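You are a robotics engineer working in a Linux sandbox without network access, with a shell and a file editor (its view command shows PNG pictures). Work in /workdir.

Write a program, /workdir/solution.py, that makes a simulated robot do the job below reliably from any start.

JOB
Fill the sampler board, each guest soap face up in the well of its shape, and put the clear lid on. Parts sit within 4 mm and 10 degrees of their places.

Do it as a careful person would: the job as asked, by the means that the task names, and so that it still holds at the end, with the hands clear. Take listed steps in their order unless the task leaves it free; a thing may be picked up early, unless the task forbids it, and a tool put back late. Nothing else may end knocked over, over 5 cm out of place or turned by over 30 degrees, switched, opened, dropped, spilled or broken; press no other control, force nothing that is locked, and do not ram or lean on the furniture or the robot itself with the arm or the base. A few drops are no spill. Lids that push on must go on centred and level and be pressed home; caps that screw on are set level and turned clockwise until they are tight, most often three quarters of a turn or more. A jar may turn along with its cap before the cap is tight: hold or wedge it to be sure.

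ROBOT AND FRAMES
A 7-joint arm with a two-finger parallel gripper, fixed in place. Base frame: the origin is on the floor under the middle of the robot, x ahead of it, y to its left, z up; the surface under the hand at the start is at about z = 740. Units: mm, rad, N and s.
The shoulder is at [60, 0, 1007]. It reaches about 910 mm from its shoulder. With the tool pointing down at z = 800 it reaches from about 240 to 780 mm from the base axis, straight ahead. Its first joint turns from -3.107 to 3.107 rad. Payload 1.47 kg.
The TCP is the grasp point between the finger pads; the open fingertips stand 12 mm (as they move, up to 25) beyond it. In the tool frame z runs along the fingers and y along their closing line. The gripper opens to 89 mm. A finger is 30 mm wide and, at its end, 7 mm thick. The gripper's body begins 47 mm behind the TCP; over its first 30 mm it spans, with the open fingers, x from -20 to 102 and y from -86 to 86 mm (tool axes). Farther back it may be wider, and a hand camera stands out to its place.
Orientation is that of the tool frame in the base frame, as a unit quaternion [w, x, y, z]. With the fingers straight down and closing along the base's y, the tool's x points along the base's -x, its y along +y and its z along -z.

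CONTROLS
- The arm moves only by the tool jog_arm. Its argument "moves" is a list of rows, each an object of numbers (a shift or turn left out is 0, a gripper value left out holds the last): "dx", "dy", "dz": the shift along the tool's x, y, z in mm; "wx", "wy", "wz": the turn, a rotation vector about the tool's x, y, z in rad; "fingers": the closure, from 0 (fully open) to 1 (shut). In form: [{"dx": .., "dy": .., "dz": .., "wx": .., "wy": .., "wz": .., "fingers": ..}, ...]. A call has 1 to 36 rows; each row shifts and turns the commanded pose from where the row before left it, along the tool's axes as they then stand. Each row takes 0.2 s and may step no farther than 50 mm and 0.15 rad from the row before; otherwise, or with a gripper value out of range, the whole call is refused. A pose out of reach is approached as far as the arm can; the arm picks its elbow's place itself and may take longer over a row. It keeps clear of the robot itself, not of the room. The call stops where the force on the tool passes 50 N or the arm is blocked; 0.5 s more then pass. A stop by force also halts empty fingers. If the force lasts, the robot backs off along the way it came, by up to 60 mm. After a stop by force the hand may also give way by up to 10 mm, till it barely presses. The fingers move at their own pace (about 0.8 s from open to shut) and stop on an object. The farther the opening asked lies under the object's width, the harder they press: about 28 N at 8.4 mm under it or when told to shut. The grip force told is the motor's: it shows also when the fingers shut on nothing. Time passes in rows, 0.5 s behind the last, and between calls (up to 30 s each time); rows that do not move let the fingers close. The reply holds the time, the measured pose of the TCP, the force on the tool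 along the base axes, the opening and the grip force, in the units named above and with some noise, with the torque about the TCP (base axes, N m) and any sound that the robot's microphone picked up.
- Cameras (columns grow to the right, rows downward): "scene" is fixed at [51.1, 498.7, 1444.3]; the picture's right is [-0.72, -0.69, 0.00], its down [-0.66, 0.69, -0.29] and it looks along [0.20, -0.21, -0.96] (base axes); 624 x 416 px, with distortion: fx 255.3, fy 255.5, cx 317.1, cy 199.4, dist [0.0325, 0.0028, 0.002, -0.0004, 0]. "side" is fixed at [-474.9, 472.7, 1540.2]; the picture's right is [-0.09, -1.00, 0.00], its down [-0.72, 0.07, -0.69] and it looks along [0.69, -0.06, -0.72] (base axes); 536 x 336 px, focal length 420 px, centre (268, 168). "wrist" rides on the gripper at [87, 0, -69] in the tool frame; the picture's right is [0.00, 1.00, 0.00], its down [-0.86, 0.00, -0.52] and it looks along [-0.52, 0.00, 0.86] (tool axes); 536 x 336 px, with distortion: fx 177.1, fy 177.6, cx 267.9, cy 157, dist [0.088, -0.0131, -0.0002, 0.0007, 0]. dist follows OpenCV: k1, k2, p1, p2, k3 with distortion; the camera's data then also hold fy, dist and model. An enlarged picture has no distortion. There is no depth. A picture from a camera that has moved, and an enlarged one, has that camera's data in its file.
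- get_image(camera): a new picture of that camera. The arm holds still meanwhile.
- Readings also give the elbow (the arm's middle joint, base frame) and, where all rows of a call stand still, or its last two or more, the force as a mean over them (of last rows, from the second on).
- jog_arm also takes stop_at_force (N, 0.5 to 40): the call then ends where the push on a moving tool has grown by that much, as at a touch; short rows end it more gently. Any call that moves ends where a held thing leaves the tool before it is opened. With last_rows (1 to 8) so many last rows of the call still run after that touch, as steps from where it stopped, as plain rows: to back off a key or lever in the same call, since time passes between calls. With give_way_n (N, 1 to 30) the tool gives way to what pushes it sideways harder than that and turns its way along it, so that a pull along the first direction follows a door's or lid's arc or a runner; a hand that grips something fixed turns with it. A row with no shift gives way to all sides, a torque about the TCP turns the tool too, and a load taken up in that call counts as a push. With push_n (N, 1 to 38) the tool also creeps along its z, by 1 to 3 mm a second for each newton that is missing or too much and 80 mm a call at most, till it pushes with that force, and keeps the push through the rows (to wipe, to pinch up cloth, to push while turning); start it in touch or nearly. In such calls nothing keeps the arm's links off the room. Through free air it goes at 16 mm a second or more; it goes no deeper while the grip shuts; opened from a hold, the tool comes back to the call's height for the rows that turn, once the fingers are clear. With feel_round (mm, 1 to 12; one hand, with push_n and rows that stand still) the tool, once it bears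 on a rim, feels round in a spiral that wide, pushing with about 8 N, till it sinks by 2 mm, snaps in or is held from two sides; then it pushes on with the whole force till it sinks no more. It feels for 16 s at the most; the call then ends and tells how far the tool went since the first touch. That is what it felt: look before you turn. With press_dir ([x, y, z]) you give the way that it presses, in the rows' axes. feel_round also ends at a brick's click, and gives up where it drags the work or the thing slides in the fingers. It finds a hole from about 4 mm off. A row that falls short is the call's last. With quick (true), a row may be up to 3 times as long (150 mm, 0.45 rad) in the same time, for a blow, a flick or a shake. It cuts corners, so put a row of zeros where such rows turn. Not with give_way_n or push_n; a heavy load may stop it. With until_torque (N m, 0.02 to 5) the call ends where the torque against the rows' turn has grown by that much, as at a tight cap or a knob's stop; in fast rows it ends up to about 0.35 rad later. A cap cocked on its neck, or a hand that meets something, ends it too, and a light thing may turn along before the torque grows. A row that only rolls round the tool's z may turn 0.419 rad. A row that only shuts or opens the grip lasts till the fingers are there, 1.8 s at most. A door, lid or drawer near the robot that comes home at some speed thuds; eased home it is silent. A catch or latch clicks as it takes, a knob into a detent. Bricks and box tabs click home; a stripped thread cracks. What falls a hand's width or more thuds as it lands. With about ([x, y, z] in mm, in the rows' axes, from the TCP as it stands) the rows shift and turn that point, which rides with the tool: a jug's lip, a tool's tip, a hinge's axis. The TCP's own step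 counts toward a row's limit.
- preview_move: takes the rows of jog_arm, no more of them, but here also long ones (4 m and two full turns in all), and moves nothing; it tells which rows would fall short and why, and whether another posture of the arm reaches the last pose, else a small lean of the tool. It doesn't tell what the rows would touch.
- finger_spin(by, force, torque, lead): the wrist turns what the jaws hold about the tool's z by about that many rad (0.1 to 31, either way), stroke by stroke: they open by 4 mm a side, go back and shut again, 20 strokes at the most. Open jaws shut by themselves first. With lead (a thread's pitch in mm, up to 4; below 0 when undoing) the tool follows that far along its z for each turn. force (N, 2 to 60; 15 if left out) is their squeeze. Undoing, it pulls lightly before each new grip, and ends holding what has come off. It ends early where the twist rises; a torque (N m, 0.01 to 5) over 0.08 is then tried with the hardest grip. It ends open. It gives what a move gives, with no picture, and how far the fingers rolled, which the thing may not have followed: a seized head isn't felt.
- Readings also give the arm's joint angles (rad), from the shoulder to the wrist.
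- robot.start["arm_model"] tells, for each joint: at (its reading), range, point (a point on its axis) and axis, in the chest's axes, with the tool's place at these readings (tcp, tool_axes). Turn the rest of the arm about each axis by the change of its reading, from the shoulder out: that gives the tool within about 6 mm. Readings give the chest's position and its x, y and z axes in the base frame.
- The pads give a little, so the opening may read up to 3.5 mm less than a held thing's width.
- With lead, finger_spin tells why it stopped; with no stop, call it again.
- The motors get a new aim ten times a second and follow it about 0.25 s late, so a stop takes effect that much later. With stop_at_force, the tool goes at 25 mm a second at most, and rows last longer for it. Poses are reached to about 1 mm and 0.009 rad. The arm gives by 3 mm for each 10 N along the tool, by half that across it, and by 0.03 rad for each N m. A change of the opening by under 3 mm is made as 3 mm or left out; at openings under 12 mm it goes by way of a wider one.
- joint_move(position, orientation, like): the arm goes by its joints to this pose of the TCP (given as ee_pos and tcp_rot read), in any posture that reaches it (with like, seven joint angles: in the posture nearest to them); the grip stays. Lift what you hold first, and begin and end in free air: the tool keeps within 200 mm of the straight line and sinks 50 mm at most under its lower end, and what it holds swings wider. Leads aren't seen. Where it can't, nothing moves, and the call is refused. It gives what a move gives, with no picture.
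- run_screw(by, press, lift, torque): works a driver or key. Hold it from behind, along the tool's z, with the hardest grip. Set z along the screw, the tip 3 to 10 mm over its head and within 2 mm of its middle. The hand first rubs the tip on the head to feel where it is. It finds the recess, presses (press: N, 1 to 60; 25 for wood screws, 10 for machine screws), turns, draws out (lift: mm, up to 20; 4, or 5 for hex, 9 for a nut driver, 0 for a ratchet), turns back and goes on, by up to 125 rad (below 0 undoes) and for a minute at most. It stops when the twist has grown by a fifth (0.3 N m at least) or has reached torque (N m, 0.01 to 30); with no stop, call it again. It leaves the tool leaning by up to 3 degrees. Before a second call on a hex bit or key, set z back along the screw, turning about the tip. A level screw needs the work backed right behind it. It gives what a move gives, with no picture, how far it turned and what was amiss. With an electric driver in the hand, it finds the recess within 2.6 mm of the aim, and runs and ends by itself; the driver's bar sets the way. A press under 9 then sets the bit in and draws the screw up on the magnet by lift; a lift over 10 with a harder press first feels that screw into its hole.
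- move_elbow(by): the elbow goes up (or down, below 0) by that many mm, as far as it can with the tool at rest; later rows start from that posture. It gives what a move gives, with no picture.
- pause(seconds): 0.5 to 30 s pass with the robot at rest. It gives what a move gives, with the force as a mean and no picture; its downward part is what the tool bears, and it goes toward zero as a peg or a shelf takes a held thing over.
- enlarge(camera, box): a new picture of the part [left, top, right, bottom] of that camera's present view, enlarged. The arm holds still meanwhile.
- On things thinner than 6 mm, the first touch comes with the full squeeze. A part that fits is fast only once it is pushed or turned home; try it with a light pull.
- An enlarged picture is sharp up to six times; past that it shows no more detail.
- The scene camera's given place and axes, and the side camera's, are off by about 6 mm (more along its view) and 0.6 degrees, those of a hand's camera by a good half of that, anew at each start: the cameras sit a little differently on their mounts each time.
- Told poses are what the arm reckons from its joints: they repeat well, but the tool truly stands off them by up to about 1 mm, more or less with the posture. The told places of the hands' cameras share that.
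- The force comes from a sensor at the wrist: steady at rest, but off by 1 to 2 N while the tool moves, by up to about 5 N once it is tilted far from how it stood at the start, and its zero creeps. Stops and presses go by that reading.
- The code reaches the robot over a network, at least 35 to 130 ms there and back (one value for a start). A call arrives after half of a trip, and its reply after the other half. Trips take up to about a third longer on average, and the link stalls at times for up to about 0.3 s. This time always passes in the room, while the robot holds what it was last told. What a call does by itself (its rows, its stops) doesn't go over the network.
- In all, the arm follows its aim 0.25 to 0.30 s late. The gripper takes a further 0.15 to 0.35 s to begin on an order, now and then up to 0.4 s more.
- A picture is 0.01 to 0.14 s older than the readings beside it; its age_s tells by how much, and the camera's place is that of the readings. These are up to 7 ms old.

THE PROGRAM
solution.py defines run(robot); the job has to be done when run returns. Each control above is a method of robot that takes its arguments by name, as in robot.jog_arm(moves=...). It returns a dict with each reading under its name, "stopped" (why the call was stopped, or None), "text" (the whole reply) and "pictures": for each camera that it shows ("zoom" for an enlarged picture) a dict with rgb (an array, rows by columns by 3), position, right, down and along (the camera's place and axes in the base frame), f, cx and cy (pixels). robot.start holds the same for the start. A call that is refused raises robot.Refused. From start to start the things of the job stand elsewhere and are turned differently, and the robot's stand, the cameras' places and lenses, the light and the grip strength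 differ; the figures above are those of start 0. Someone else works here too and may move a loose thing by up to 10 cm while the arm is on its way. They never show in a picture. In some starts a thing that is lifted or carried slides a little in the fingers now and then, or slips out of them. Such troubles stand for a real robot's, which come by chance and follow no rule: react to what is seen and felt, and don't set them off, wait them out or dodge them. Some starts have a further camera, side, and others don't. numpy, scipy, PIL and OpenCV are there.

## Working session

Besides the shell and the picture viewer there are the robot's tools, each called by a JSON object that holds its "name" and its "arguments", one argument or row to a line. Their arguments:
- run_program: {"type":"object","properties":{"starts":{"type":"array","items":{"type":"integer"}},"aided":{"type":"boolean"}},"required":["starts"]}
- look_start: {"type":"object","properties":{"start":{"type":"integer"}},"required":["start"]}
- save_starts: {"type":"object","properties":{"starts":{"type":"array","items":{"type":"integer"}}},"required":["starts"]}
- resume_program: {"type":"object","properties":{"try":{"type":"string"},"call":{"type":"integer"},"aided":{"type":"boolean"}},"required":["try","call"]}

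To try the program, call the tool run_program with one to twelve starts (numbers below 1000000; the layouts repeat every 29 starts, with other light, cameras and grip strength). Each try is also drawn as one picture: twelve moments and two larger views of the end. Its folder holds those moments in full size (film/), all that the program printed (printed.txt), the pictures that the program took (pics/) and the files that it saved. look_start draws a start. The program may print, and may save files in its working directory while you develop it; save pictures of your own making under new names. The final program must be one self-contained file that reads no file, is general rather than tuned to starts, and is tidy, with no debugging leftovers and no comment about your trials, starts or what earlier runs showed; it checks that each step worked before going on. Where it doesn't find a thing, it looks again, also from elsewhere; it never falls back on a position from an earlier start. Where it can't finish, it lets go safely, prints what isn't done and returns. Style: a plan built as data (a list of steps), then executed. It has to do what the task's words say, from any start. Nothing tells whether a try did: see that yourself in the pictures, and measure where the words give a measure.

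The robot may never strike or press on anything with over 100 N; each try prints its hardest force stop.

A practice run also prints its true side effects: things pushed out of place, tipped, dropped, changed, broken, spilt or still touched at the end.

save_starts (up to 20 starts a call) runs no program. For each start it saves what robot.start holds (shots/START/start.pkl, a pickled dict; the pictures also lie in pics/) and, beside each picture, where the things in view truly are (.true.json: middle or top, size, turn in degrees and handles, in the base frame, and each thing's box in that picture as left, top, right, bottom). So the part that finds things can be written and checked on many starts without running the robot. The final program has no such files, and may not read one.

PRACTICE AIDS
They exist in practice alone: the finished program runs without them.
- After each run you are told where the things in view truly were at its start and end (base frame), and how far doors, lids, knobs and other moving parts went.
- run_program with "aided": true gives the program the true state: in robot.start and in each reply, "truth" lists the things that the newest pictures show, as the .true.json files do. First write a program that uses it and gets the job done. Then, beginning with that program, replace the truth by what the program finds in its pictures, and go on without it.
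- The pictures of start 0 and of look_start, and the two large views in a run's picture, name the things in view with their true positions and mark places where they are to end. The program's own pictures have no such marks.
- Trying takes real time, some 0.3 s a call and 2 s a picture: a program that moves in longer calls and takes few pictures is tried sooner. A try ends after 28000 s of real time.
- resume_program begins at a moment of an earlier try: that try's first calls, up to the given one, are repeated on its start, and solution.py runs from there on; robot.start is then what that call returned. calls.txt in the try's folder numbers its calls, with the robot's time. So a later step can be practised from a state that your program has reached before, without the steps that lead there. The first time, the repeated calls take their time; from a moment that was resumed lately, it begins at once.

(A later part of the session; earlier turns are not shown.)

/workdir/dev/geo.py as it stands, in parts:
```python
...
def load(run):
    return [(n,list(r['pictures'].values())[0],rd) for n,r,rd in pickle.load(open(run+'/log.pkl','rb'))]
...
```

```bash
cd /workdir && cat src/3_arm.py src/4_plan.py src/5_scene.py
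```

```text
# ---------------------------------------------------------------- moving the arm

DOWN = pose(turn=(np.pi, 0, 0))
MAX_STRETCH, MAX_ROLL = 640.0, 2.6


def tool_pose(position, heading, lean=0.0):
    """Fingers down with the camera toward heading; a lean raises the camera's side."""
    return level(position, heading) @ DOWN @ pose(turn=(0, lean, 0))


def radius_of(point):
    return np.hypot(point[0] - SHOULDER[0], point[1] - SHOULDER[1])


def azimuth_of(point):
    return np.arctan2(point[1] - SHOULDER[1], point[0] - SHOULDER[0])


def around_shoulder(radius, azimuth, z):
    return np.r_[SHOULDER[:2] + turned([radius, 0], azimuth), z]


def posture_of(tool):
    """The tool's tilt (two angles) and roll, as seen along the outstretched arm."""
    axes = (level((0, 0, 0), -azimuth_of(tool[:3, 3])) @ tool)[:3, :3]
    tilt = unit(np.cross([0, 0, -1], axes[:, 2])) * np.arccos(np.clip(-axes[2, 2], -1, 1))
    x = Rotation.from_rotvec(-tilt).apply(axes[:, 0])
    return np.array([tilt[0], tilt[1], np.arctan2(x[1], x[0])])


def with_posture(position, posture):
    tilted = level(position, azimuth_of(position)) @ pose(turn=(*posture[:2], 0))
    return tilted @ tool_pose((0, 0, 0), posture[2])


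def stretch_of(tool):
    """How long the arm has to be for this pose."""
    wrist = tool[:3, 3] - HAND_LENGTH * tool[:3, 2] - SHOULDER
    along = wrist @ tool[:3, 2]
    return np.hypot(along, norm(wrist - along * tool[:3, 2]) - WRIST_OFFSET)


def is_cramped(tool):
    return min(radius_of(tool[:3, 3]), radius_of(tool[:3, 3] - HAND_LENGTH * tool[:3, 2])) < 190


def within_reach(tool):
    """The pose, shifted toward or away from the shoulder as far as the arm needs it."""
    outward = pose(around_shoulder(4.0, azimuth_of(tool[:3, 3]), SHOULDER[2]) - SHOULDER)
    while stretch_of(tool) > MAX_STRETCH + 5 and not is_cramped(tool):
        tool = inverse(outward) @ tool
    while is_cramped(tool):
        tool = outward @ tool
    return tool


def viewpoint(point, distance, roll, lean=0.0, slant=0.3):
    """A pose whose camera sees the point from that distance and slant off the vertical."""
    heading = azimuth_of(point) + roll
    eye = point + distance * np.r_[turned([np.sin(slant), 0], heading), np.cos(slant)]
    tool = tool_pose(eye, heading, lean)
    return within_reach(tool @ pose(-CAMERA_MOUNT[:3, 3]))


def way_between(start, end, wrist_roll):
    """Closely spaced poses on a straight way that gives the robot's own stand a wide berth.

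    The wrist rolls from wrist_roll the way that keeps it inside its range.
    """
    ends = np.array([start[:3, 3], end[:3, 3]])
    postures = np.array([posture_of(start), posture_of(end)])
    if abs(wrap(postures[1, 2] - postures[0, 2])) < 0.2:
        wrist_roll = postures[1, 2]
    postures[0, 2] = wrist_roll + wrap(postures[0, 2] - wrist_roll)
    berths = np.minimum([radius_of(point) for point in ends], 360)
    length = norm(ends[1] - ends[0])
    count = int(min(4 * length, 100 + length / 2) + 60 * norm(postures[1] - postures[0])) + 2
    for share in np.linspace(0, 1, count)[1:-1]:
        mix = np.array([1 - share, share])
        point = mix @ ends
        point = around_shoulder(max(radius_of(point), mix @ berths), azimuth_of(point), point[2])
        yield with_posture(point, mix @ postures)
    yield end


class Arm:
    """Turns poses into rows of jog_arm and keeps track of the commanded pose."""

    def __init__(self, robot):
        self.robot = robot
        self.read(robot.start)
        self.aim = self.tool

    def read(self, reply):
        w, x, y, z = reply["tcp_rot"]
        self.tool = pose(reply["ee_pos"], Rotation.from_quat([x, y, z, w]).as_rotvec())
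        self.opening, self.stopped = reply["opening"], reply["stopped"]
        self.wrist_roll = -reply["joint angles"][6]

    def rows_along(self, stops, step):
        """Rows that lead through the poses in turn, none of them longer than step."""
        def row(start, end):
            shift = inverse(start) @ end
            return np.r_[shift[:3, 3], Rotation.from_matrix(shift[:3, :3]).as_rotvec()]

        rows, start = [], self.aim
        for stop in stops:
            last = start
            for point in way_between(start, stop, self.wrist_roll):
                longer = row(start, point)
                if norm(longer[:3]) > step or norm(longer[3:]) > 0.14:
                    rows.append(row(start, last))
                    start = last
                last = point
            if np.abs(row(start, stop)).max() > 1e-6:
                rows.append(row(start, stop))
            start = stop
        return [dict(zip(("dx", "dy", "dz", "wx", "wy", "wz"), map(float, row))) for row in rows]

    def move(self, *stops, opening=None, step=40.0, touch=None):
        """Go through poses, or with touch until that force is felt. Tells whether it got there."""
        rows = self.rows_along(stops, step) + [{"dx": 0.0} for _ in range(1 if touch else 2)]
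        if opening is not None:
            rows[0]["fingers"] = closure(opening)
        guard = {"stop_at_force": touch} if touch else {}
        for first in range(0, len(rows), 36):
            self.read(self.robot.jog_arm(moves=rows[first:first + 36], **guard))
            if self.stopped:
                break
        miss = difference(self.tool, stops[-1])
        arrived = not self.stopped and norm(miss[:3]) < 3 and norm(miss[3:]) < 0.03
        self.aim = nudged(stops[-1], 0.2 * miss) if arrived else self.tool
        return arrived

    def set_fingers(self, opening):
        self.read(self.robot.jog_arm(moves=[{"fingers": closure(opening)}] + [{"dx": 0.0}] * 3))

    def raise_elbow(self):
        """Bring the elbow back up if it has wandered off to one side."""
        if abs(wrap(self.wrist_roll - posture_of(self.tool)[2])) > 0.35:
            self.read(self.robot.move_elbow(by=300))


def closure(opening):
    return float(np.clip(1 - opening / MAX_OPENING, 0, 1))


# ---------------------------------------------------------------- choosing a grip

Grip = namedtuple("Grip", "tool width lean cost")
Obstacle = namedtuple("Obstacle", "outline top")

TIP_HEIGHT = 13.0      # of the fingertips above a soap's underside
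TIP_MARGIN = 1.5       # kept between the fingertips and the board
PICK_PLAY, RELEASE_PLAY = 10.0, 5.0
LIFT = 65.0


def obstacle(frame, outline, height):
    return Obstacle(apply(frame, at_height(outline, 0.0))[:, :2], frame[2, 3] + height)


@lru_cache(maxsize=None)
def hand_points(opening):
    """Points on the surface of the hand, in the tool frame."""
    points = []
    for low, high in hand_boxes(opening):
        counts = np.clip(np.ceil((high - low) / 4) + 1, 2, 9).astype(int)
        grid = np.stack(np.meshgrid(*map(np.linspace, low, high, counts)), -1).reshape(-1, 3)
        points.append(grid[((grid == low) | (grid == high)).any(1)])
    return np.vstack(points)


def clearance(tool, opening, obstacles):
    """The least distance between the hand and the obstacles, up to 20 mm."""
    points = apply(tool, hand_points(round(opening)))
    least = 20.0
    for outline, top in obstacles:
        low = points[points[:, 2] < top + least]
        if len(low):
            least = min(least, np.maximum(outside(outline, low[:, :2]), low[:, 2] - top).min())
    return least


@lru_cache(maxsize=None)
def grips_of(soap):
    """The ways to hold a soap, with the tool's pose in the soap's frame."""
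    grips = []
    for degrees, cost in soap.grips.items():
        for heading in np.radians([degrees + 90, degrees - 90]):
            x, y = turned(soap.hull, -heading).T
            touching = [x[y < y.min() + 0.4], x[y > y.max() - 0.4]]
            middle = (max(side.min() for side in touching) + min(side.max() for side in touching)) / 2
            centre, width = turned([middle, (y.min() + y.max()) / 2], heading), np.ptp(y)
            for lean in np.arange(0, 0.91, 0.075):
                dip = FINGER_HALF_WIDTH * np.sin(lean)
                foot = max(TIP_HEIGHT - dip, 3.5)
                beyond = (TIP_HEIGHT + 4 - foot - dip) / np.cos(lean)
                tool = tool_pose((*centre, TIP_HEIGHT + 4), heading, lean)
                tool = tool @ pose((0, 0, beyond - fingertip(width)))
                grips.append(Grip(tool, width, lean, cost + 6 * lean + 10 * lean ** 2))
    return grips


def hand_cost(tool, opening, obstacles):
    """How awkward it is to come down to this pose; infinite where it can't be done."""
    roll = abs(posture_of(tool)[2])
    if roll > MAX_ROLL or is_cramped(tool) or max(
            stretch_of(tool), stretch_of(raised(tool, LIFT))) > MAX_STRETCH:
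        return np.inf
    room = clearance(tool, opening, obstacles)
    return 0.15 * roll ** 2 + 0.3 * max(4 - room, 0) ** 2 if room > -1 else np.inf


def foot_of(tool, opening):
    """The height of the fingers' lowest corner."""
    return apply(tool, at_height(rectangle(2 * FINGER_HALF_WIDTH, opening + 14),
                                 fingertip(opening)))[:, 2].min()


def release_height(tool, width):
    """How far above the well's floor a soap has to be let go; tool is in the soap's frame."""
    return max(SINK + TIP_MARGIN - foot_of(tool, width), 0.0)


def seating_costs(soap, board, obstacles):
    """For each grip, the least cost of putting the soap into its well, and the seat for it."""
    options = []
    for grip in grips_of(soap):
        seats = [soap.seat @ turn for turn in soap.turns]
        costs = [hand_cost(raised(board @ seat, release_height(grip.tool, grip.width)) @ grip.tool,
                           grip.width + RELEASE_PLAY, obstacles)
                 if grip.lean < 0.5 else np.inf for seat in seats]
        options.append((grip.cost + min(costs), seats[int(np.argmin(costs))]))
    return options


def best_transfer(soap, frame, seating, obstacles):
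    """The cost, grip and seat of the best way from a standing soap straight to its well."""
    options = [(cost + hand_cost(frame @ grip.tool, grip.width + PICK_PLAY, obstacles), grip, seat)
               for grip, (cost, seat) in zip(grips_of(soap), seating) if cost < np.inf]
    return min(options, key=lambda option: option[0], default=(np.inf, None, None))


def best_detour(soap, frame, spot, seating, obstacles):
    """The cost, grip and stop of the best way that sets the soap down at a spot first."""
    picks = [(grip.cost / 2 + hand_cost(frame @ grip.tool, grip.width + PICK_PLAY, obstacles), grip)
             for grip in grips_of(soap)]
    picks = sorted((pick for pick in picks if pick[0] < np.inf), key=lambda pick: pick[0])[:8]
    options = []
    for yaw in np.arange(0, 2 * np.pi / soap.order, np.pi / 9):
        stop = level(spot, yaw)
        onward = best_transfer(soap, stop, seating, obstacles)[0]
        options += [(cost + hand_cost(stop @ grip.tool, grip.width + PICK_PLAY, obstacles) + onward,
                     grip, stop) for cost, grip in picks]
    return min(options, key=lambda option: option[0], default=(np.inf, None, None))


# ---------------------------------------------------------------- what is where

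class Setback(Exception):
    """Something didn't work out; undoes names the parts that turned out not to be in place."""

    def __init__(self, reason, undoes=()):
        super().__init__(reason)
        self.undoes = undoes


class Scene:
    """What is known of the things on the table, and the cameras that tell it."""

    def __init__(self, robot, arm):
        self.robot, self.arm = robot, arm
        self.tints, self.correction = {}, np.eye(4)
        self.first_views = {camera: self.view(camera, picture)
                            for camera, picture in robot.start["pictures"].items()}
        self.table, self.table_z = np.zeros((0, 2)), TABLE_Z
        self.board = self.lid = None
        self.places = {name: [] for name in SOAPS}    # where each soap may be, likeliest first
        self.filled = set()

    def view(self, camera, picture):
        on_hand = (self.correction, self.arm.opening) if camera == "wrist" else ()
        view = View(picture, self.tints.get(camera), *on_hand)
        self.tints[camera] = view.table_tint
        return view

    def look(self, camera="wrist"):
        return self.view(camera, self.robot.get_image(camera=camera)["pictures"][camera])

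    def look_closely(self, points, margin=1.3):
        """An enlarged picture from the hand that holds these points."""
        lens = self.first_views["wrist"]
        camera = self.arm.tool @ CAMERA_MOUNT @ self.correction
        pixels = lens.project(apply(lens.frame @ inverse(camera), points))
        low, high = (np.clip(bound(pixels, 0), 0, lens.size) for bound in (np.min, np.max))
        half = lens.size / 2 * np.clip(margin * ((high - low) / lens.size).max(), 0.2, 0.9)
        middle = np.clip((low + high) / 2, half, lens.size - half)
        box = [int(round(side)) for side in (*(middle - half), *(middle + half))]
        return self.view("wrist", self.robot.enlarge(camera="wrist", box=box)["pictures"]["zoom"])

    def survey(self, views):
        """Take in all that wide pictures show."""
        near = np.array([*SHOULDER[:2] + turned([450, 0], azimuth_of(self.arm.tool[:3, 3])) / 2,
                         TABLE_Z])
        for view in views:
            outline = view.table_outline()
            if outline is not None:
                corners = view.on_plane(outline, TABLE_Z)[:, :2]
                self.table = hull(np.vstack([self.table, corners[norm(corners) < 1500]]))
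        if self.board is None:
            score, frame = max((find_board(view, near, 800) for view in views), key=first)
            self.board = frame if score > 0.25 else None
        if self.lid is None:
            score, frame = max((find_lid(view, near, 800, self.board) for view in views), key=first)
            self.lid = frame if score > 0.1 else None
        self.note_soaps(views)

    def note_soaps(self, views):
        """Put clear sightings of the loose soaps first and keep doubtful ones for later."""
        for name in SOAPS.keys() - self.filled:
            sightings = [(score * self.trust(view, middle), middle) for view in views
                         for score, middle in soap_sightings(view, SOAPS[name])]
            sightings.sort(key=first, reverse=True)
            ranked = [middle for score, middle in sightings if score > 0.5] + self.places[name]
            self.places[name] = []
            for middle in ranked + [middle for _, middle in sightings]:
                if all(norm(middle - other) > 35 for other in self.places[name]):
                    self.places[name].append(middle)

    def note_place(self, part, frame):
        if part is LID:
            self.lid = level((*frame[:2, 3], self.table_z), yaw_of(frame))
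        else:
            middle = apply(frame, (0, 0, SOAP_HEIGHT / 2))
            self.places[part.name] = [np.r_[middle[:2], self.table_z + SOAP_HEIGHT / 2]]

    def trust(self, view, point):
        """Less for what is seen from afar, or where the board and the lid add their colours."""
        busy = any(frame is not None and outside(CASE, apply(inverse(frame), point)[:2]) < 8
                   for frame in (self.board, self.lid))
        return (0.3 if busy else 1.0) * np.interp(view.scale(point), [0.3, 0.6], [0.6, 1.0])

    def see_board(self, views, spread, in_front=()):
        """Measure the board, and find it anew if it has been moved."""
        targets = [board_target(view, self.filled, in_front) for view in views]
        found = fit(targets, self.board, spread, 8)
        if found.quality < 0.8:
            rough = find_board(views[0], self.board[:3, 3], 130)[1]
            guesses = [] if rough is None else [
                raised(rough, self.table_z - TABLE_Z) @ turn for turn in LID.turns]
            if self.filled:
                guesses = [guess for guess in guesses if guess[:3, 0] @ self.board[:3, 0] > 0]
            found = best_fit([found] + [fit(targets, guess, spread, 12) for guess in guesses])
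        if found.quality < 0.65:
            raise Setback("the board is not to be seen")
        self.board = found.frame

    def glimpse_board(self, views, in_front):
        """Refine the board's pose from the few edges that a close view shows."""
        targets = [board_target(view, self.filled, in_front) for view in views]
        self.board = fit(targets, self.board, (0.4, 0.4, 0.3, 0.001, 0.001, 0.002), 2).frame

    def obstacles(self, but):
        found = [Obstacle(rectangle(9000, 9000), self.table_z), obstacle(self.board, CASE, BOARD_TOP)]
        if self.lid is not None and but is not LID:
            found += [obstacle(self.lid, CASE, LID_FRAME[1]),
                      obstacle(self.lid, circle(KNOB_WIDTH / 2), KNOB_TOP)]
        for name, soap in SOAPS.items():
            if soap is not but and name in self.filled:
                found.append(obstacle(self.board @ soap.seat, soap.hull, SOAP_HEIGHT))
            elif soap is not but and self.places[name]:
                frame = level((*self.places[name][0][:2], self.table_z), 0)
                found.append(obstacle(frame, circle(25), SOAP_HEIGHT))
        return found

    def spots(self, radii, step, near):
        """Points well inside the table's edges, the nearest first."""
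        points = [around_shoulder(radius, azimuth, self.table_z)
                  for radius in radii for azimuth in np.arange(-2.4, 2.5, step)]
        points = [point for point in points
                  if len(self.table) > 2 and outside(self.table, point[:2]) < -80]
        return sorted(points, key=lambda point: norm(point[:2] - near[:2]))

    def free_spot(self, soap, near):
        """A handy place on the table with room all round it."""
        things = self.obstacles(but=soap)[1:]
        spots = self.spots(range(400, 641, 40), 0.07, near)
        if not spots:
            raise Setback("no free place on the table")
        return max(spots, key=lambda spot: min(
            75, *(outside(thing.outline, spot[:2]) for thing in things)))
```

```bash
cd /workdir && cat src/6_job.py src/9_dev.py
```

```text
# ---------------------------------------------------------------- the job

Hold = namedtuple("Hold", "part in_hand")

TOUCH = 4.0
GAP = 3.5                           # above the board's top, for the last look
CALIBRATION_VIEWS = [(300, 0, 0, 0.2), (240, 1.4, 0, 0.2), (270, 1.3, -0.3, 0.75),
                     (240, -1.3, 0.4, 0), (240, -1.7, 0, 0.2)]   # distance, roll, lean, slant


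def misfit(part, frame, goal):
    """How far, at most, the underside of a part lies beside its place."""
    underside = at_height(part.hull, 0.0)
    return norm((apply(frame, underside) - apply(goal, underside))[:, :2]).max()


class Job:
    def __init__(self, robot):
        self.arm = Arm(robot)
        self.scene = Scene(robot, self.arm)
        self.hold = None

    # ---- moving

    def go(self, *stops, **how):
        """A move that has to get through."""
        arrived = self.arm.move(*stops, **how)
        self.check_hold()
        if not arrived and (self.arm.stopped or norm(self.arm.tool[:3, 3] - stops[-1][:3, 3]) > 15):
            raise Setback(f"a move fell short ({self.arm.stopped})")

    def check_hold(self):
        if self.hold and (self.arm.opening < 12 or self.arm.stopped and self.settled_opening() < 12):
            part, frame = self.hold.part, self.arm.tool @ self.hold.in_hand
            self.hold = None
            self.scene.note_place(part, frame)
            raise Setback(f"the {part.name} slipped out of the fingers")

    def settled_opening(self):
        self.arm.set_fingers(0)
        return self.arm.opening

    def overhead(self, tool):
        """The pose, raised till the hand and its load clear all that stands on the table."""
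        points = apply(tool, hand_points(30))
        if self.hold:
            points = np.vstack([points, self.hold.part.corners(tool @ self.hold.in_hand)])
        return raised(tool, max(self.scene.table_z + KNOB_TOP + 8 - points[:, 2].min(), 0))

    def travel(self, target, opening=None):
        self.go(self.overhead(self.arm.aim), self.overhead(target), target, opening=opening)

    def look_at(self, point, distance):
        """Bring the hand camera over a point, rolling the wrist as little as may be."""
        radius = radius_of(point)
        roll = np.clip(self.arm.wrist_roll, -1.6, 1.6) if radius < 600 else 0.0
        lean = np.interp(radius, [680, 850], [0, 0.6])
        self.travel(viewpoint(point, distance, roll, lean, 0.4 - lean))
        self.arm.raise_elbow()

    def searches(self):
        """Yields at once, and then after each look over the table from another place."""
        yield
        for spot in self.scene.spots([480], 0.5, self.arm.tool[:3, 3]):
            self.travel(viewpoint(spot, 400, 0.0, 0.3, 0.1))
            self.scene.survey([self.scene.look(camera) for camera in self.scene.first_views])
            yield

    # ---- the board

    def survey(self):
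        self.scene.survey(list(self.scene.first_views.values()))

    def find_board(self):
        scene = self.scene
        for _ in self.searches():
            if scene.board is not None:
                self.travel(viewpoint(scene.board[:3, 3], *CALIBRATION_VIEWS[0]))
                view = scene.look()
                try:
                    scene.see_board([view], FREE)
                    return scene.note_soaps([view])
                except Setback:
                    scene.board = None
        raise Setback("the board was not found")

    def calibrate(self):
        scene, views, boards = self.scene, [], []
        self.find_board()
        for view in CALIBRATION_VIEWS:
            top = raised(scene.board, BOARD_TOP)
            self.travel(viewpoint(top[:3, 3], *view))
            views.append(scene.look_closely(apply(top, at_height(SLAB, 0.0)), margin=1.1))
            scene.see_board(views[-1:], FREE)
            boards.append(scene.board)
        correction, board, disagreement = solve_mount(views, boards)
        if disagreement > 2.0:
            raise Setback("the views of the board disagree")
        scene.correction, scene.board, scene.table_z = correction, board, board[2, 3]

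    # ---- taking and placing

    def close_in(self, part, frame, grip, opening, top, measure):
        """Come down on a part, looking once more from just above its top, and grip it."""
        height = top + 10 - foot_of(grip, opening)
        self.travel(raised(frame @ grip, height), opening)
        found = measure(frame)[1]
        if found.quality < 0.6 or misfit(part, found.frame, frame) > 6:
            raise Setback(f"the {part.name} has been moved")
        tool = found.frame @ grip
        if not self.arm.move(raised(tool, height - 6), tool, step=4, touch=2 * TOUCH):
            raise Setback(f"the fingers met something beside the {part.name}")
        self.arm.set_fingers(0)
        if not 20 < self.arm.opening < opening - 3:
            self.arm.set_fingers(opening)
            raise Setback(f"the fingers missed the {part.name}")
        view, gripped = measure(found.frame)
        frame = gripped.frame if gripped.quality > 0.6 else found.frame
        self.hold = Hold(part, inverse(view.tool) @ frame)

    def measure_held(self, beside=np.zeros((0, 3))):
        """Where the part in the hand is now, as it may have slid, and the views that tell it."""
        scene, (part, in_hand) = self.scene, self.hold
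        frame = self.arm.tool @ in_hand
        if part is LID:
            halves = [rectangle(150, 136) + (x, 0) for x in (-78, 78)]
            views = [scene.look_closely(apply(frame, at_height(half, 20.0)), 1.0) for half in halves]
            found = fit_held_lid(views, views[0].tool @ in_hand)
        else:
            views = [scene.look_closely(np.vstack([part.corners(frame), beside]), 1.5)]
            found = fit_held_soap(views[0], part, views[0].tool @ in_hand)
        if found.quality < 0.6:
            raise Setback(f"the {part.name} sits badly in the fingers")
        self.hold = Hold(part, inverse(views[0].tool) @ found.frame)
        return found.frame, views

    def short_by(self):
        """How far above its seat the held part has to be let go, to keep the fingers clear."""
        return release_height(inverse(self.hold.in_hand), self.arm.opening)

    def hover_over(self, seat):
        """Carry the held part over its seat, and see there how both of them stand."""
        scene, part = self.scene, self.hold.part
        for _ in range(4):
            before = scene.board
            self.travel(self.overhead(before @ seat @ inverse(self.hold.in_hand)))
            frame, views = self.measure_held(part.corners(before @ seat, SINK))
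            scene.see_board([scene.look()] + views, ON_TABLE, part.hides(frame))
            goal = scene.board @ seat
            tool = raised(goal, self.short_by()) @ inverse(self.hold.in_hand)
            if self.short_by() > SINK - 1.5 or hand_cost(
                    tool, self.arm.opening + RELEASE_PLAY, scene.obstacles(but=part)) == np.inf:
                raise Setback(f"the {part.name} needs another grip")
            if misfit(part, frame, goal) < 8:
                return frame
        raise Setback(f"the {part.name} does not come over its place")

    def align(self, seat, frame):
        """Bring the held part just above its seat; gives the tool's pose with the part seated."""
        scene, part = self.scene, self.hold.part
        for _ in range(4):
            goal = raised(scene.board @ seat, SINK + GAP)
            tool = goal @ inverse(frame) @ self.arm.aim
            self.go(raised(tool, max(frame[2, 3] - goal[2, 3] - 10, 0)), tool, step=5, touch=TOUCH)
            frame, views = self.measure_held()
            scene.glimpse_board(views, part.hides(frame))
            goal = scene.board @ seat
            if misfit(part, frame, goal) < 1.0 and norm(difference(frame, goal)[3:5]) < 0.03:
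                break
        return goal @ inverse(frame) @ self.arm.aim

    def lower_into(self, seat):
        """Set the held part into its seat and let go of it."""
        part = self.hold.part
        for aside in (0, 0, 0.9, -0.9):
            seated = self.align(seat, self.hover_over(seat))
            seated = pose(aside * unit(seated[:3, 0] * [1, 1, 0])) @ seated
            short_by = self.short_by()
            self.arm.move(raised(seated, SINK + GAP - 1), raised(seated, short_by or -1.5),
                          step=1.5, touch=TOUCH)
            self.check_hold()
            if self.arm.tool[2, 3] - seated[2, 3] < min(short_by + 3, SINK - 1):
                return self.let_go()
            self.go(raised(self.arm.aim, 15), step=10)
        raise Setback(f"the {part.name} does not go into its place")

    def let_go(self):
        self.scene.note_place(self.hold.part, self.arm.tool @ self.hold.in_hand)
        self.hold = None
        self.arm.set_fingers(self.arm.opening + 2 + RELEASE_PLAY)
        self.go(raised(self.arm.aim, 20), self.overhead(raised(self.arm.aim, 20)), step=15)

    def set_down(self, frame):
        """Stand the held part on the table and let go of it."""
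        self.travel(self.overhead(frame @ inverse(self.hold.in_hand)))
        with suppress(Setback):
            self.measure_held()
        tool = frame @ inverse(self.hold.in_hand)
        self.arm.move(raised(tool, 55), raised(tool, 12), step=5, touch=TOUCH)
        if not self.arm.stopped:
            self.arm.move(raised(tool, -6), step=1.5, touch=TOUCH)
        self.check_hold()
        self.let_go()

    # ---- the soaps

    def find_soap(self, soap):
        scene = self.scene
        for _ in self.searches():
            tried = []
            for _ in range(4):
                fresh = [place for place in scene.places[soap.name]
                         if all(norm(place - other) > 35 for other in tried)]
                if not fresh:
                    break
                self.look_at(fresh[0], 200)
                scene.note_soaps([scene.look()])
                place = min(scene.places[soap.name], key=lambda seen: norm(seen - fresh[0]))
                near = np.r_[place[:2], scene.table_z]
                view = scene.look_closely(soap.corners(level(near, 0)), 1.9)
                found = fit_standing_soap(view, soap, near, 15)
                if found.quality > 0.75 and face_likeness(view, soap, found.frame) > 0.4:
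                    scene.note_place(soap, found.frame)
                    return found.frame
                tried.append(place)
            scene.places[soap.name] = []
        raise Setback(f"the {soap.name} was not found")

    def pick_soap(self, soap, frame, grip):
        def measure(guess):
            view = self.scene.look_closely(soap.corners(guess))
            found = fit([soap_target(view, soap)], guess, ON_TABLE, 1.5)
            if found.quality < 0.85:
                again = fit_standing_soap(view, soap, guess[:3, 3], 6)
                turn = min(soap.turns, key=lambda turn: misfit(soap, again.frame @ turn, guess))
                found = best_fit([found, again._replace(frame=again.frame @ turn)])
            return view, found

        self.close_in(soap, frame, grip.tool, grip.width + PICK_PLAY, SOAP_HEIGHT, measure)

    def is_seated(self, soap, view):
        seat = self.scene.board @ soap.seat
        found = fit([soap_target(view, soap, upper_only=True)], seat, IN_WELL, 1.5)
        return (found.quality > 0.65 and norm(found.frame[:3, 3] - seat[:3, 3]) < 2.5
                and face_likeness(view, soap, found.frame) > 0.2)

    def seat_soap(self, soap):
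        scene = self.scene
        for may_detour in (True, False):
            frame = self.find_soap(soap)
            obstacles = scene.obstacles(but=soap)
            seating = seating_costs(soap, scene.board, obstacles)
            cost, grip, seat = best_transfer(soap, frame, seating, obstacles)
            if cost < 4 or not may_detour:
                break
            spot = scene.free_spot(soap, frame[:3, 3])
            detour_cost, detour_grip, stop = best_detour(soap, frame, spot, seating, obstacles)
            if not detour_cost + 2.5 < cost:
                break
            self.pick_soap(soap, frame, detour_grip)
            self.set_down(stop)
        if cost == np.inf:
            raise Setback(f"the {soap.name} can't be brought to its well")
        self.pick_soap(soap, frame, grip)
        self.lower_into(seat)
        if not self.is_seated(soap, scene.look_closely(soap.corners(scene.board @ seat), 1.6)):
            raise Setback(f"the {soap.name} is not seated")
        scene.filled.add(soap.name)

    def check_wells(self):
        scene = self.scene
        self.look_at(scene.board[:3, 3], 260)
        scene.see_board([scene.look()], ON_TABLE)
        view = scene.look_closely(LID.corners(scene.board), 1.1)
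        scene.see_board([view], ON_TABLE)
        missing = [name for name, soap in SOAPS.items() if not self.is_seated(soap, view)]
        for name in missing:
            scene.filled.discard(name)
            scene.note_place(SOAPS[name], scene.board @ SOAPS[name].seat)
        if missing:
            raise Setback("not seated: " + ", ".join(missing), undoes=missing)

    # ---- the lid

    def knob_grip(self, frame):
        """The grip on the knob, in the lid's frame, that closes along the lid's length."""
        grips = [tool_pose((0, 0, LID_FRAME[1] + 6 + fingertip(KNOB_WIDTH)), heading)
                 for heading in (np.pi / 2, -np.pi / 2)]
        return min(grips, key=lambda grip: abs(posture_of(frame @ grip)[2]))

    def find_lid(self):
        scene = self.scene
        for _ in self.searches():
            if scene.lid is not None:
                self.look_at(scene.lid[:3, 3], 320)
                view = scene.look()
                rough, scene.lid = find_lid(view, scene.lid[:3, 3], 150, scene.board)[1], None
                if rough is not None:
                    rough = raised(rough, scene.table_z - TABLE_Z)
                    view = scene.look_closely(LID.corners(rough), 1.15)
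                    found = fit([lid_target(view)], rough, ON_TABLE, 12)
                    if found.quality > 0.5:
                        scene.lid = found.frame
                        return found.frame
        raise Setback("the lid was not found")

    def put_lid_on(self):
        def measure(guess):
            view = scene.look()
            return view, fit([lid_target(view)], guess, ON_TABLE, 5)

        scene = self.scene
        frame = self.find_lid()
        grip = self.knob_grip(frame)
        self.close_in(LID, frame, grip, KNOB_WIDTH + 16, KNOB_TOP, measure)
        self.lower_into(min((LID.seat @ turn for turn in LID.turns),
                            key=lambda seat: abs(posture_of(scene.board @ seat @ grip)[2])))

    def check_lid(self):
        scene = self.scene
        self.look_at(scene.board[:3, 3], 280)
        view = scene.look_closely(LID.corners(scene.board), 1.2)
        seat = scene.board @ LID.seat
        found = fit([lid_target(view)], seat, FREE, 6)
        if found.quality < 0.5 or norm(LID.corners(found.frame) - LID.corners(seat)).max() > 3.5:
            raise Setback("the lid is not seated", undoes=["lid"])

    def get_clear(self):
        """Bring the hand up from among the things, and put down what it still holds."""
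        self.go(self.overhead(self.arm.aim), step=20)
        if self.hold and self.hold.part is not LID:
            spot = self.scene.free_spot(self.hold.part, self.arm.tool[:3, 3])
            self.set_down(level(spot, yaw_of(self.arm.tool @ self.hold.in_hand)))


# ---------------------------------------------------------------- the plan

Step = namedtuple("Step", "name title action arguments after")

PLAN = [
    Step("survey", "look over the table", Job.survey, (), []),
    Step("board", "measure the board", Job.calibrate, (), ["survey"]),
    *(Step(name, f"seat the {name} soap", Job.seat_soap, (soap,), ["board"])
      for name, soap in SOAPS.items()),
    Step("wells", "check the wells", Job.check_wells, (), list(SOAPS)),
    Step("lid", "put the lid on", Job.put_lid_on, (), ["wells"]),
    Step("closed", "check the lid", Job.check_lid, (), ["lid"]),
]
TRIES = 2


def run(robot):
    job, done, failures = Job(robot), set(), Counter()
    while True:
        due = [step for step in PLAN if step.name not in done and done.issuperset(step.after)
               and failures[step.name] < TRIES]
        if not due:
            break
        step = min(due, key=lambda step: failures[step.name] // 3)
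        try:
            step.action(job, *step.arguments)
            done.add(step.name)
            print("done:", step.title)
        except (Setback, robot.Refused) as setback:
            print(f"{step.title}: {setback}")
            failures[step.name] += 1
            done.difference_update(getattr(setback, "undoes", ()))
            with suppress(Setback, robot.Refused):
                job.get_clear()
    for step in PLAN:
        if step.name not in done:
            print("NOT DONE:", step.title)


# ======== DEV ========
import pickle as _pk, time as _tm, traceback as _tb
np.set_printoptions(precision=2, suppress=True, linewidth=200)
_LOG = []; _N = [0]
class _Proxy:
    def __init__(s, r): s._r = r; s.start = r.start; s.Refused = r.Refused
    def __getattr__(s, n):
        def f(**k):
            r = getattr(s._r, n)(**k); _N[0] += 1
            _LOG.append((n, k, {a: b for a, b in r.items() if a != 'text'}))
            if r.get('stopped'): print('   [%d] stop: %s' % (_N[0], r['stopped'][:90]), r.get('force'), r.get('opening'))
            if 'sound' in r.get('text', '') or 'thud' in r.get('text', ''): print('   [%d] SOUND' % _N[0], [l for l in r['text'].split('\n') if 'sound' in l or 'thud' in l])
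            if r.get('pictures'): _P[0] += 1
            return r
        return f
_P = [0]
def _d(a, b): return difference(a, b) * [1, 1, 1, 1e3, 1e3, 1e3]
_fit0 = fit
def fit(targets, guess, spread, reach, axes=np.eye(4)):
    r = _fit0(targets, guess, spread, reach, axes)
    import sys
    f = sys._getframe(1); nm = f.f_code.co_name
    if not nm.startswith('<') and not nm.startswith('fit_'):
        print('   [%d] fit %-14s q %.2f n %3d' % (_N[0], nm, r.quality, r.count), _d(r.frame, guess))
    _LOG.append(('fit', nm, dict(call=_N[0], guess=guess, frame=r.frame, quality=r.quality, spread=spread, reach=reach, n=len(targets), kind=targets[0].contour.__qualname__,
        vars={k: (v.name if isinstance(v, Soap) else set(v) if isinstance(v, set) else v) for k, v in zip(targets[0].contour.__code__.co_freevars, [c.cell_contents for c in targets[0].contour.__closure__]) if k != 'view'},
        views=[t.view._id for t in targets])))
    return r
_view0 = Scene.view
def _view(self, camera, picture):
    v = _view0(self, camera, picture); v._id = len(_LOG) - 1
    _LOG.append(('view', camera, dict(id=v._id, tint=v.table_tint, correction=self.correction, opening=v.opening, aim=self.arm.aim, tool=self.arm.tool, vtool=v.tool)))
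    return v
Scene.view = _view
_move0 = Arm.move
def _move(self, *stops, **how):
    r = _move0(self, *stops, **how)
    _LOG.append(('move', how, dict(target=stops[-1], tool=self.tool, arrived=r)))
    if not r: print('   [%d] short' % _N[0], _d(self.tool, stops[-1]))
    return r
Arm.move = _move
def _trace(cls, name, show):
    f0 = getattr(cls, name) if cls else globals()[name]
    def f(*a, **k):
        r = f0(*a, **k); print('   [%d] %s' % (_N[0], name), show(r, *a)); return r
    setattr(cls, name, f) if cls else globals().__setitem__(name, f)
_trace(None, 'solve_mount', lambda r, *a: (_d(r[0], np.eye(4)), r[1][:3, 3], round(np.degrees(yaw_of(r[1])), 2), round(r[2], 2)))
_trace(Job, 'pick_soap', lambda r, j, s, f, g: (s.name, f[:3, 3], 'lean %.2f width %.1f opening %.1f roll %.2f' % (g.lean, g.width, j.arm.opening, j.arm.wrist_roll), _d(j.hold.in_hand, inverse(g.tool))))
_trace(None, 'fit_held_soap', lambda r, v, s, g: 'q %.2f n %d %s' % (r.quality, r.count, _d(inverse(v.tool) @ r.frame, inverse(v.tool) @ g)))
_trace(None, 'fit_held_lid', lambda r, v, g: 'q %.2f n %d %s' % (r.quality, r.count, _d(inverse(v[0].tool) @ r.frame, inverse(v[0].tool) @ g)))
_trace(None, 'fit_standing_soap', lambda r, v, s, n, w: '%s q %.2f n %d face %.2f %s' % (s.name, r.quality, r.count, face_likeness(v, s, r.frame), r.frame[:3, 3] - n))
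_misfit0 = misfit
def misfit(p, a, b):
    import sys
    r = _misfit0(p, a, b)
    if sys._getframe(1).f_code.co_name in ('align', 'hover_over'): print('   [%d] misfit %.2f' % (_N[0], r), _d(a, b))
    return r
_run0 = run
def run(robot):
    t0 = _tm.time(); c0 = _tm.process_time()
    try:
        _run0(_Proxy(robot))
    except Exception:
        print(_tb.format_exc())
    print('calls', _N[0], 'pics', _P[0], 'real %.0f cpu %.0f' % (_tm.time() - t0, _tm.process_time() - c0))
    _pk.dump((robot.start, _LOG), open('log.pkl', 'wb'))
```

```bash
cd /workdir && cat dev/rp.py dev/S.py dev/draw.py dev/mont.py; grep -h -B2 -A6 "slipped" runs/009_start*/printed.txt runs/010_start*/printed.txt | cut -c1-170 | head -150
```

```text
from draw import *
from mont import mont
import pickle,sys,glob
class Run:
    def __init__(s,n):
        a=str(n).split('.'); s.dir=glob.glob(f'/workdir/runs/{int(a[0]):03d}_'+('*' if len(a)==1 else 'start'+a[1]))[0]
        s.start,s.L=pickle.load(open(s.dir+'/log.pkl','rb'))
        s.V={e[2]['id']:e[2] for e in s.L if e[0]=='view'}
        s.call={}; c=0
        for i,e in enumerate(s.L):
            if e[0] not in ('view','fit','move'): c+=1
            s.call[i]=c
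        s.idx={}
        for i,c in s.call.items(): s.idx.setdefault(c,i)
        s.fits=[dict(e[2],who=e[1]) for e in s.L if e[0]=='fit']
    def view(s,i):
        d=s.V[i]; p=list(s.L[i][2]['pictures'].values())[0]
        return View(p,d['tint'],d['correction'] if d['opening'] is not None else np.eye(4),d['opening'])
    def at(s,call): return s.view(s.idx[call])
    def targets(s,f):
        o=[]
        for i in f['views']:
            v=s.view(i); a=f['vars']; k=f['kind']
            if k.startswith('soap'): o.append(soap_target(v,SOAPS[a['soap']],a['upper_only']))
            elif k.startswith('board'): o.append(board_target(v,a['filled'],a['in_front']))
            else: o.append(lid_target(v))
        return o
    def first(s,call,who=None):
        return [f for f in s.fits if f['call']==call and (who is None or f['who']==who)][0]
def gray(a): return np.uint8(np.dstack([np.clip(a,0,1)]*3)*255)
if __name__=='__main__':
    R=Run(sys.argv[1]); ims=[]
    for a in sys.argv[2:]:
        a=a.split(':'); c=int(a[0].rstrip('mp'))
        if a[0].endswith('p'): ims.append((c,np.uint8(R.at(c).rgb))); continue
        f=R.first(c,a[1] if len(a)>1 else None)
        for t in R.targets(f):
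            ims.append(('%d %s %.2f'%(c,f['who'],f['quality']),draw(t,f['frame'],1)))
            if a[0].endswith('m'): ims.append(('',gray(t.inside)))
    mont(ims,'/workdir/v/a.png',cols=3 if len(ims)<10 else 4)
import glob,os,types,sys
_d=os.path.dirname(os.path.abspath(__file__))
_src=''.join(open(f).read() for f in sorted(glob.glob(_d+'/../src/[1-8]_*.py')))
open(_d+'/_sol.py','w').write(_src)
from _sol import *
np.set_printoptions(precision=3,suppress=True,linewidth=200)
from S import *
def resid(target,frame):
    v=target.view; p,a,g=target.contour(frame)
    P=apply(frame,p); px=v.project(P); n=normals_in(v,frame,a)
    off,cl=edge_offsets(target,px,n,g,3.0)
    return p,a,g,px,off,cl,v.scale(P.mean(0))
def draw(target,frame,up=2,crop=None):
    v=target.view
    im=cv2.resize(np.uint8(v.rgb),None,fx=up,fy=up,interpolation=cv2.INTER_CUBIC)
    if len(target.contour(frame)[0]):
        p,a,g,px,off,cl,sc=resid(target,frame)
        for q,o,c in zip(px,off,cl):
            good=c>.35 and abs(o)<max(1.2,.3*sc)
            cv2.circle(im,tuple(np.int32(((q+.5)*up-.5)*16)),16,(0,255,0) if good else (255,0,0),-1,cv2.LINE_AA,4)
    return im
import pickle,numpy as np,cv2,sys
def mont(ims,out,cols=3,size=(536,336)):
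    o=[]
    for n,a in ims:
        im=np.zeros((size[1],size[0],3),np.uint8)
        if a.shape[1]>size[0] or a.shape[0]>size[1]:
            s=min(size[0]/a.shape[1],size[1]/a.shape[0]); a=cv2.resize(a,None,fx=s,fy=s,interpolation=cv2.INTER_AREA)
        a=a[:size[1],:size[0]]
        im[:a.shape[0],:a.shape[1]]=a[:,:,::-1]
        cv2.putText(im,str(n),(5,18),0,0.55,(0,0,255),2); o.append(im)
    while len(o)%cols: o.append(o[0]*0)
    cv2.imwrite(out,np.vstack([np.hstack(o[r:r+cols]) for r in range(0,len(o),cols)]))
if __name__=='__main__':
    L=pickle.load(open(sys.argv[1]+'/log.pkl','rb'))
    a,b=int(sys.argv[2]),int(sys.argv[3])
    mont([(l[0],list(l[1]['pictures'].values())[0]['rgb']) for l in L[a:b]],'v/a.png')
   [172] stop: stopped in row 12: the held thing left the tool; the commanded pose is now the measured on [-0.4, 0.5, 0.1] 0.0
   [172] short [ 0.12 -0.52  0.15  1.02  3.54 -1.61]
seat the square soap: the square slipped out of the fingers
   [176] fit_standing_soap square q 0.42 n 185 face 1.00 [-0.97  4.44  0.15]
   [183] fit_standing_soap square q 0.01 n 184 face 0.00 [10.28 -7.8  -0.  ]
   [186] fit_standing_soap square q 0.00 n 184 face 0.00 [-14.39  -7.19   0.  ]
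   [189] fit_standing_soap square q 0.35 n 185 face 1.00 [-3.77 -0.02  0.16]
   [192] fit_standing_soap square q 0.25 n 185 face 0.26 [14.43 16.07  0.01]
   [200] fit_standing_soap square q 0.01 n 158 face 0.00 [-3.98 16.31 -0.  ]
--
   [123] stop: stopped in row 4: the held thing left the tool; the commanded pose is now the measured one [-0.8, -0.1, 0.1] 0.0
   [123] short [ -76.23   22.92    0.34    5.96   -1.33 -108.3 ]
seat the clover soap: the clover slipped out of the fingers
   [127] fit_standing_soap clover q 0.17 n 187 face 0.00 [ 14.43 -14.27   0.01]
   [130] fit_standing_soap clover q 0.95 n 191 face 1.00 [ 0.02 -0.11 -0.02]
   [132] fit measure        q 0.97 n 187 [-0.17  0.04  0.06  0.   -0.07  0.08]
   [135] fit measure        q 0.95 n 155 [ 0.31 -0.27 -0.32  0.21 -0.06  1.39]
   [135] pick_soap ('clover', array([239.69, 579.14, 740.23]), 'lean 0.00 width 34.4 opening 34.3 roll 0.14', array([-0.28,  0.02, -0.04,  1.12,  3.52, -4.11]))
   [137] fit_held_soap q 0.92 n 163 [-0.08  0.03  0.05 -0.47  2.06  2.09]
--
   [152] stop: stopped in row 13: the held thing left the tool; the commanded pose is now the measured on [0.3, -0.2, 0.0] 0.0
   [152] short [-111.78  180.05   -0.24   -0.39    5.09  534.03]
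seat the diamond soap: the diamond slipped out of the fingers
   [156] fit_standing_soap diamond q 0.01 n 197 face 0.00 [-14.18  15.88  -0.  ]
   [159] fit_standing_soap diamond q 0.99 n 197 face 1.00 [ 1.03  1.39 -0.14]
   [161] fit measure        q 0.94 n 173 [ 0.08 -0.28  0.09  0.01  0.23  4.36]
   [164] fit measure        q 0.87 n 151 [-0.1  -0.21 -0.12  0.01  0.17 23.4 ]
   [164] pick_soap ('diamond', array([604.59, 266.01, 741.19]), 'lean 0.00 width 28.9 opening 28.9 roll -0.43', array([  1.3 ,   0.32,  -0.09,   1.58,   1.28, -23.81]))
   [166] fit_held_soap q 0.81 n 149 [ -0.41   0.04   0.17   1.22 -13.92   4.09]
--
   [219] stop: stopped in row 5: the held thing left the tool; the commanded pose is now the measured one [0.0, -0.5, 0.2] 0.0
   [219] short [ -21.68  280.32    0.72  -27.24    1.97 -440.89]
seat the oval soap: the oval slipped out of the fingers
   [223] fit_standing_soap oval q 0.00 n 121 face 0.00 [15. 15.  0.]
   [226] fit_standing_soap oval q 1.00 n 145 face 1.00 [ 0.48  0.53 -0.24]
   [228] fit measure        q 0.99 n 164 [-0.02 -0.08 -0.1  -0.02  0.02 -0.36]
   [231] fit measure        q 0.83 n 149 [-0.83  0.41  0.11 -0.05  0.16 -1.11]
   [231] fit_standing_soap oval q 0.82 n 148 face 1.00 [-0.83  0.42  0.12]
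   [231] pick_soap ('oval', array([660.12, 437.09, 741.1 ]), 'lean 0.15 width 28.0 opening 27.9 roll 0.54', array([ 0.56, -0.07,  0.46, -1.5 ,  1.24, -1.61]))
   [232] stop: stopped in row 9: the held thing left the tool; the commanded pose is now the measured one [0.1, -1.8, -0.2] 0.0
   [232] short [ -13.03  117.19   -0.35  -14.39   -1.05 -136.16]
seat the oval soap: the oval slipped out of the fingers
NOT DONE: seat the oval soap
NOT DONE: check the wells
NOT DONE: put the lid on
NOT DONE: check the lid
calls 233 pics 106 real 275 cpu 26
--
   [203] stop: stopped in row 10: the held thing left the tool; the commanded pose is now the measured on [-1.0, 0.4, -0.2] 0.0
   [203] short [ -33.45  274.17   -0.05    4.63   -1.85 1170.66]
seat the oval soap: the oval slipped out of the fingers
   [207] fit_standing_soap oval q 0.18 n 181 face 0.00 [-8.55  4.25 -0.  ]
   [210] fit_standing_soap oval q 1.00 n 160 face 1.00 [ 0.62 -0.32 -0.16]
   [212] fit measure        q 0.92 n 164 [-0.28 -0.36  0.    0.06  0.16 -3.89]
   [215] fit measure        q 0.88 n 166 [-0.32 -0.14 -0.02  0.08  0.1  -4.58]
   [215] pick_soap ('oval', array([490.67, 270.99, 740.69]), 'lean 0.00 width 28.0 opening 28.1 roll -0.62', array([ 0.6 ,  0.06,  0.68, -2.22, -0.73,  7.14]))
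   [217] fit_held_soap q 0.87 n 163 [ -0.33  -0.01   0.17   4.   -17.96   1.49]
```

```bash
cd /workdir && ls shots/3 shots/3/pics && python3 -c "
import json;d=json.load(open('shots/3/pics/000_scene.true.json'));print(json.dumps(d)[:1500])"; du -sh runs; df -h . | tail -1
```

```text
shots/3:
pics
start.pkl

shots/3/pics:
000_scene.json
000_scene.png
000_scene.true.json
000_side.json
000_side.png
000_side.true.json
000_wrist.json
000_wrist.png
000_wrist.true.json
{"time_s": 0.0, "things": [{"name": "sampler board", "centre": [500.0, 115.0, 750.0], "size": [306.0, 136.0, 21.0], "yaw": -91.0, "tilt": 0, "foot_top_z": [740.0, 761.0], "box": [261, 122, 338, 222]}, {"name": "heart guest soap", "centre": [523.0, 335.0, 752.0], "size": [40.0, 37.0, 24.0], "yaw": -176.0, "tilt": 0, "foot_top_z": [740.0, 764.0], "box": [266, 230, 287, 252]}, {"name": "star guest soap", "centre": [637.0, -38.0, 752.0], "size": [41.0, 39.0, 24.0], "yaw": -88.0, "tilt": 0, "foot_top_z": [740.0, 764.0], "box": [256, 115, 272, 130]}, {"name": "hexagon guest soap", "centre": [377.0, 259.0, 752.0], "size": [36.0, 41.0, 24.0], "yaw": -63.0, "tilt": 0, "foot_top_z": [740.0, 764.0], "box": [342, 207, 361, 228]}, {"name": "oval guest soap", "centre": [696.0, 448.0, 752.0], "size": [28.0, 45.0, 24.0], "yaw": 154.0, "tilt": 0, "foot_top_z": [740.0, 764.0], "box": [155, 272, 183, 299]}, {"name": "moon guest soap", "centre": [330.0, -234.0, 752.0], "size": [32.0, 44.0, 24.0], "yaw": 21.0, "tilt": 0, "foot_top_z": [740.0, 764.0], "box": [367, 83, 381, 98]}, {"name": "clover guest soap", "centre": [759.0, 316.0, 752.0], "size": [41.0, 41.0, 24.0], "yaw": -51.0, "tilt": 0, "foot_top_z": [740.0, 764.0], "box": [155, 211, 180, 233]}, {"name": "drop guest soap", "centre": [514.0, -82.0, 752.0], "size": [29.0, 44.0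, 24.0], "yaw": 115.0, "tilt": 0, "foot_top_z": [740.0, 764.0], "box": [301, 110, 317, 123]}, {"name": "square guest soap", "centre": [338.0, 96.0, 752.0], "size": [34.0,
1.3G	runs
/dev/vda        252G  2.8G   79G   4% /
```

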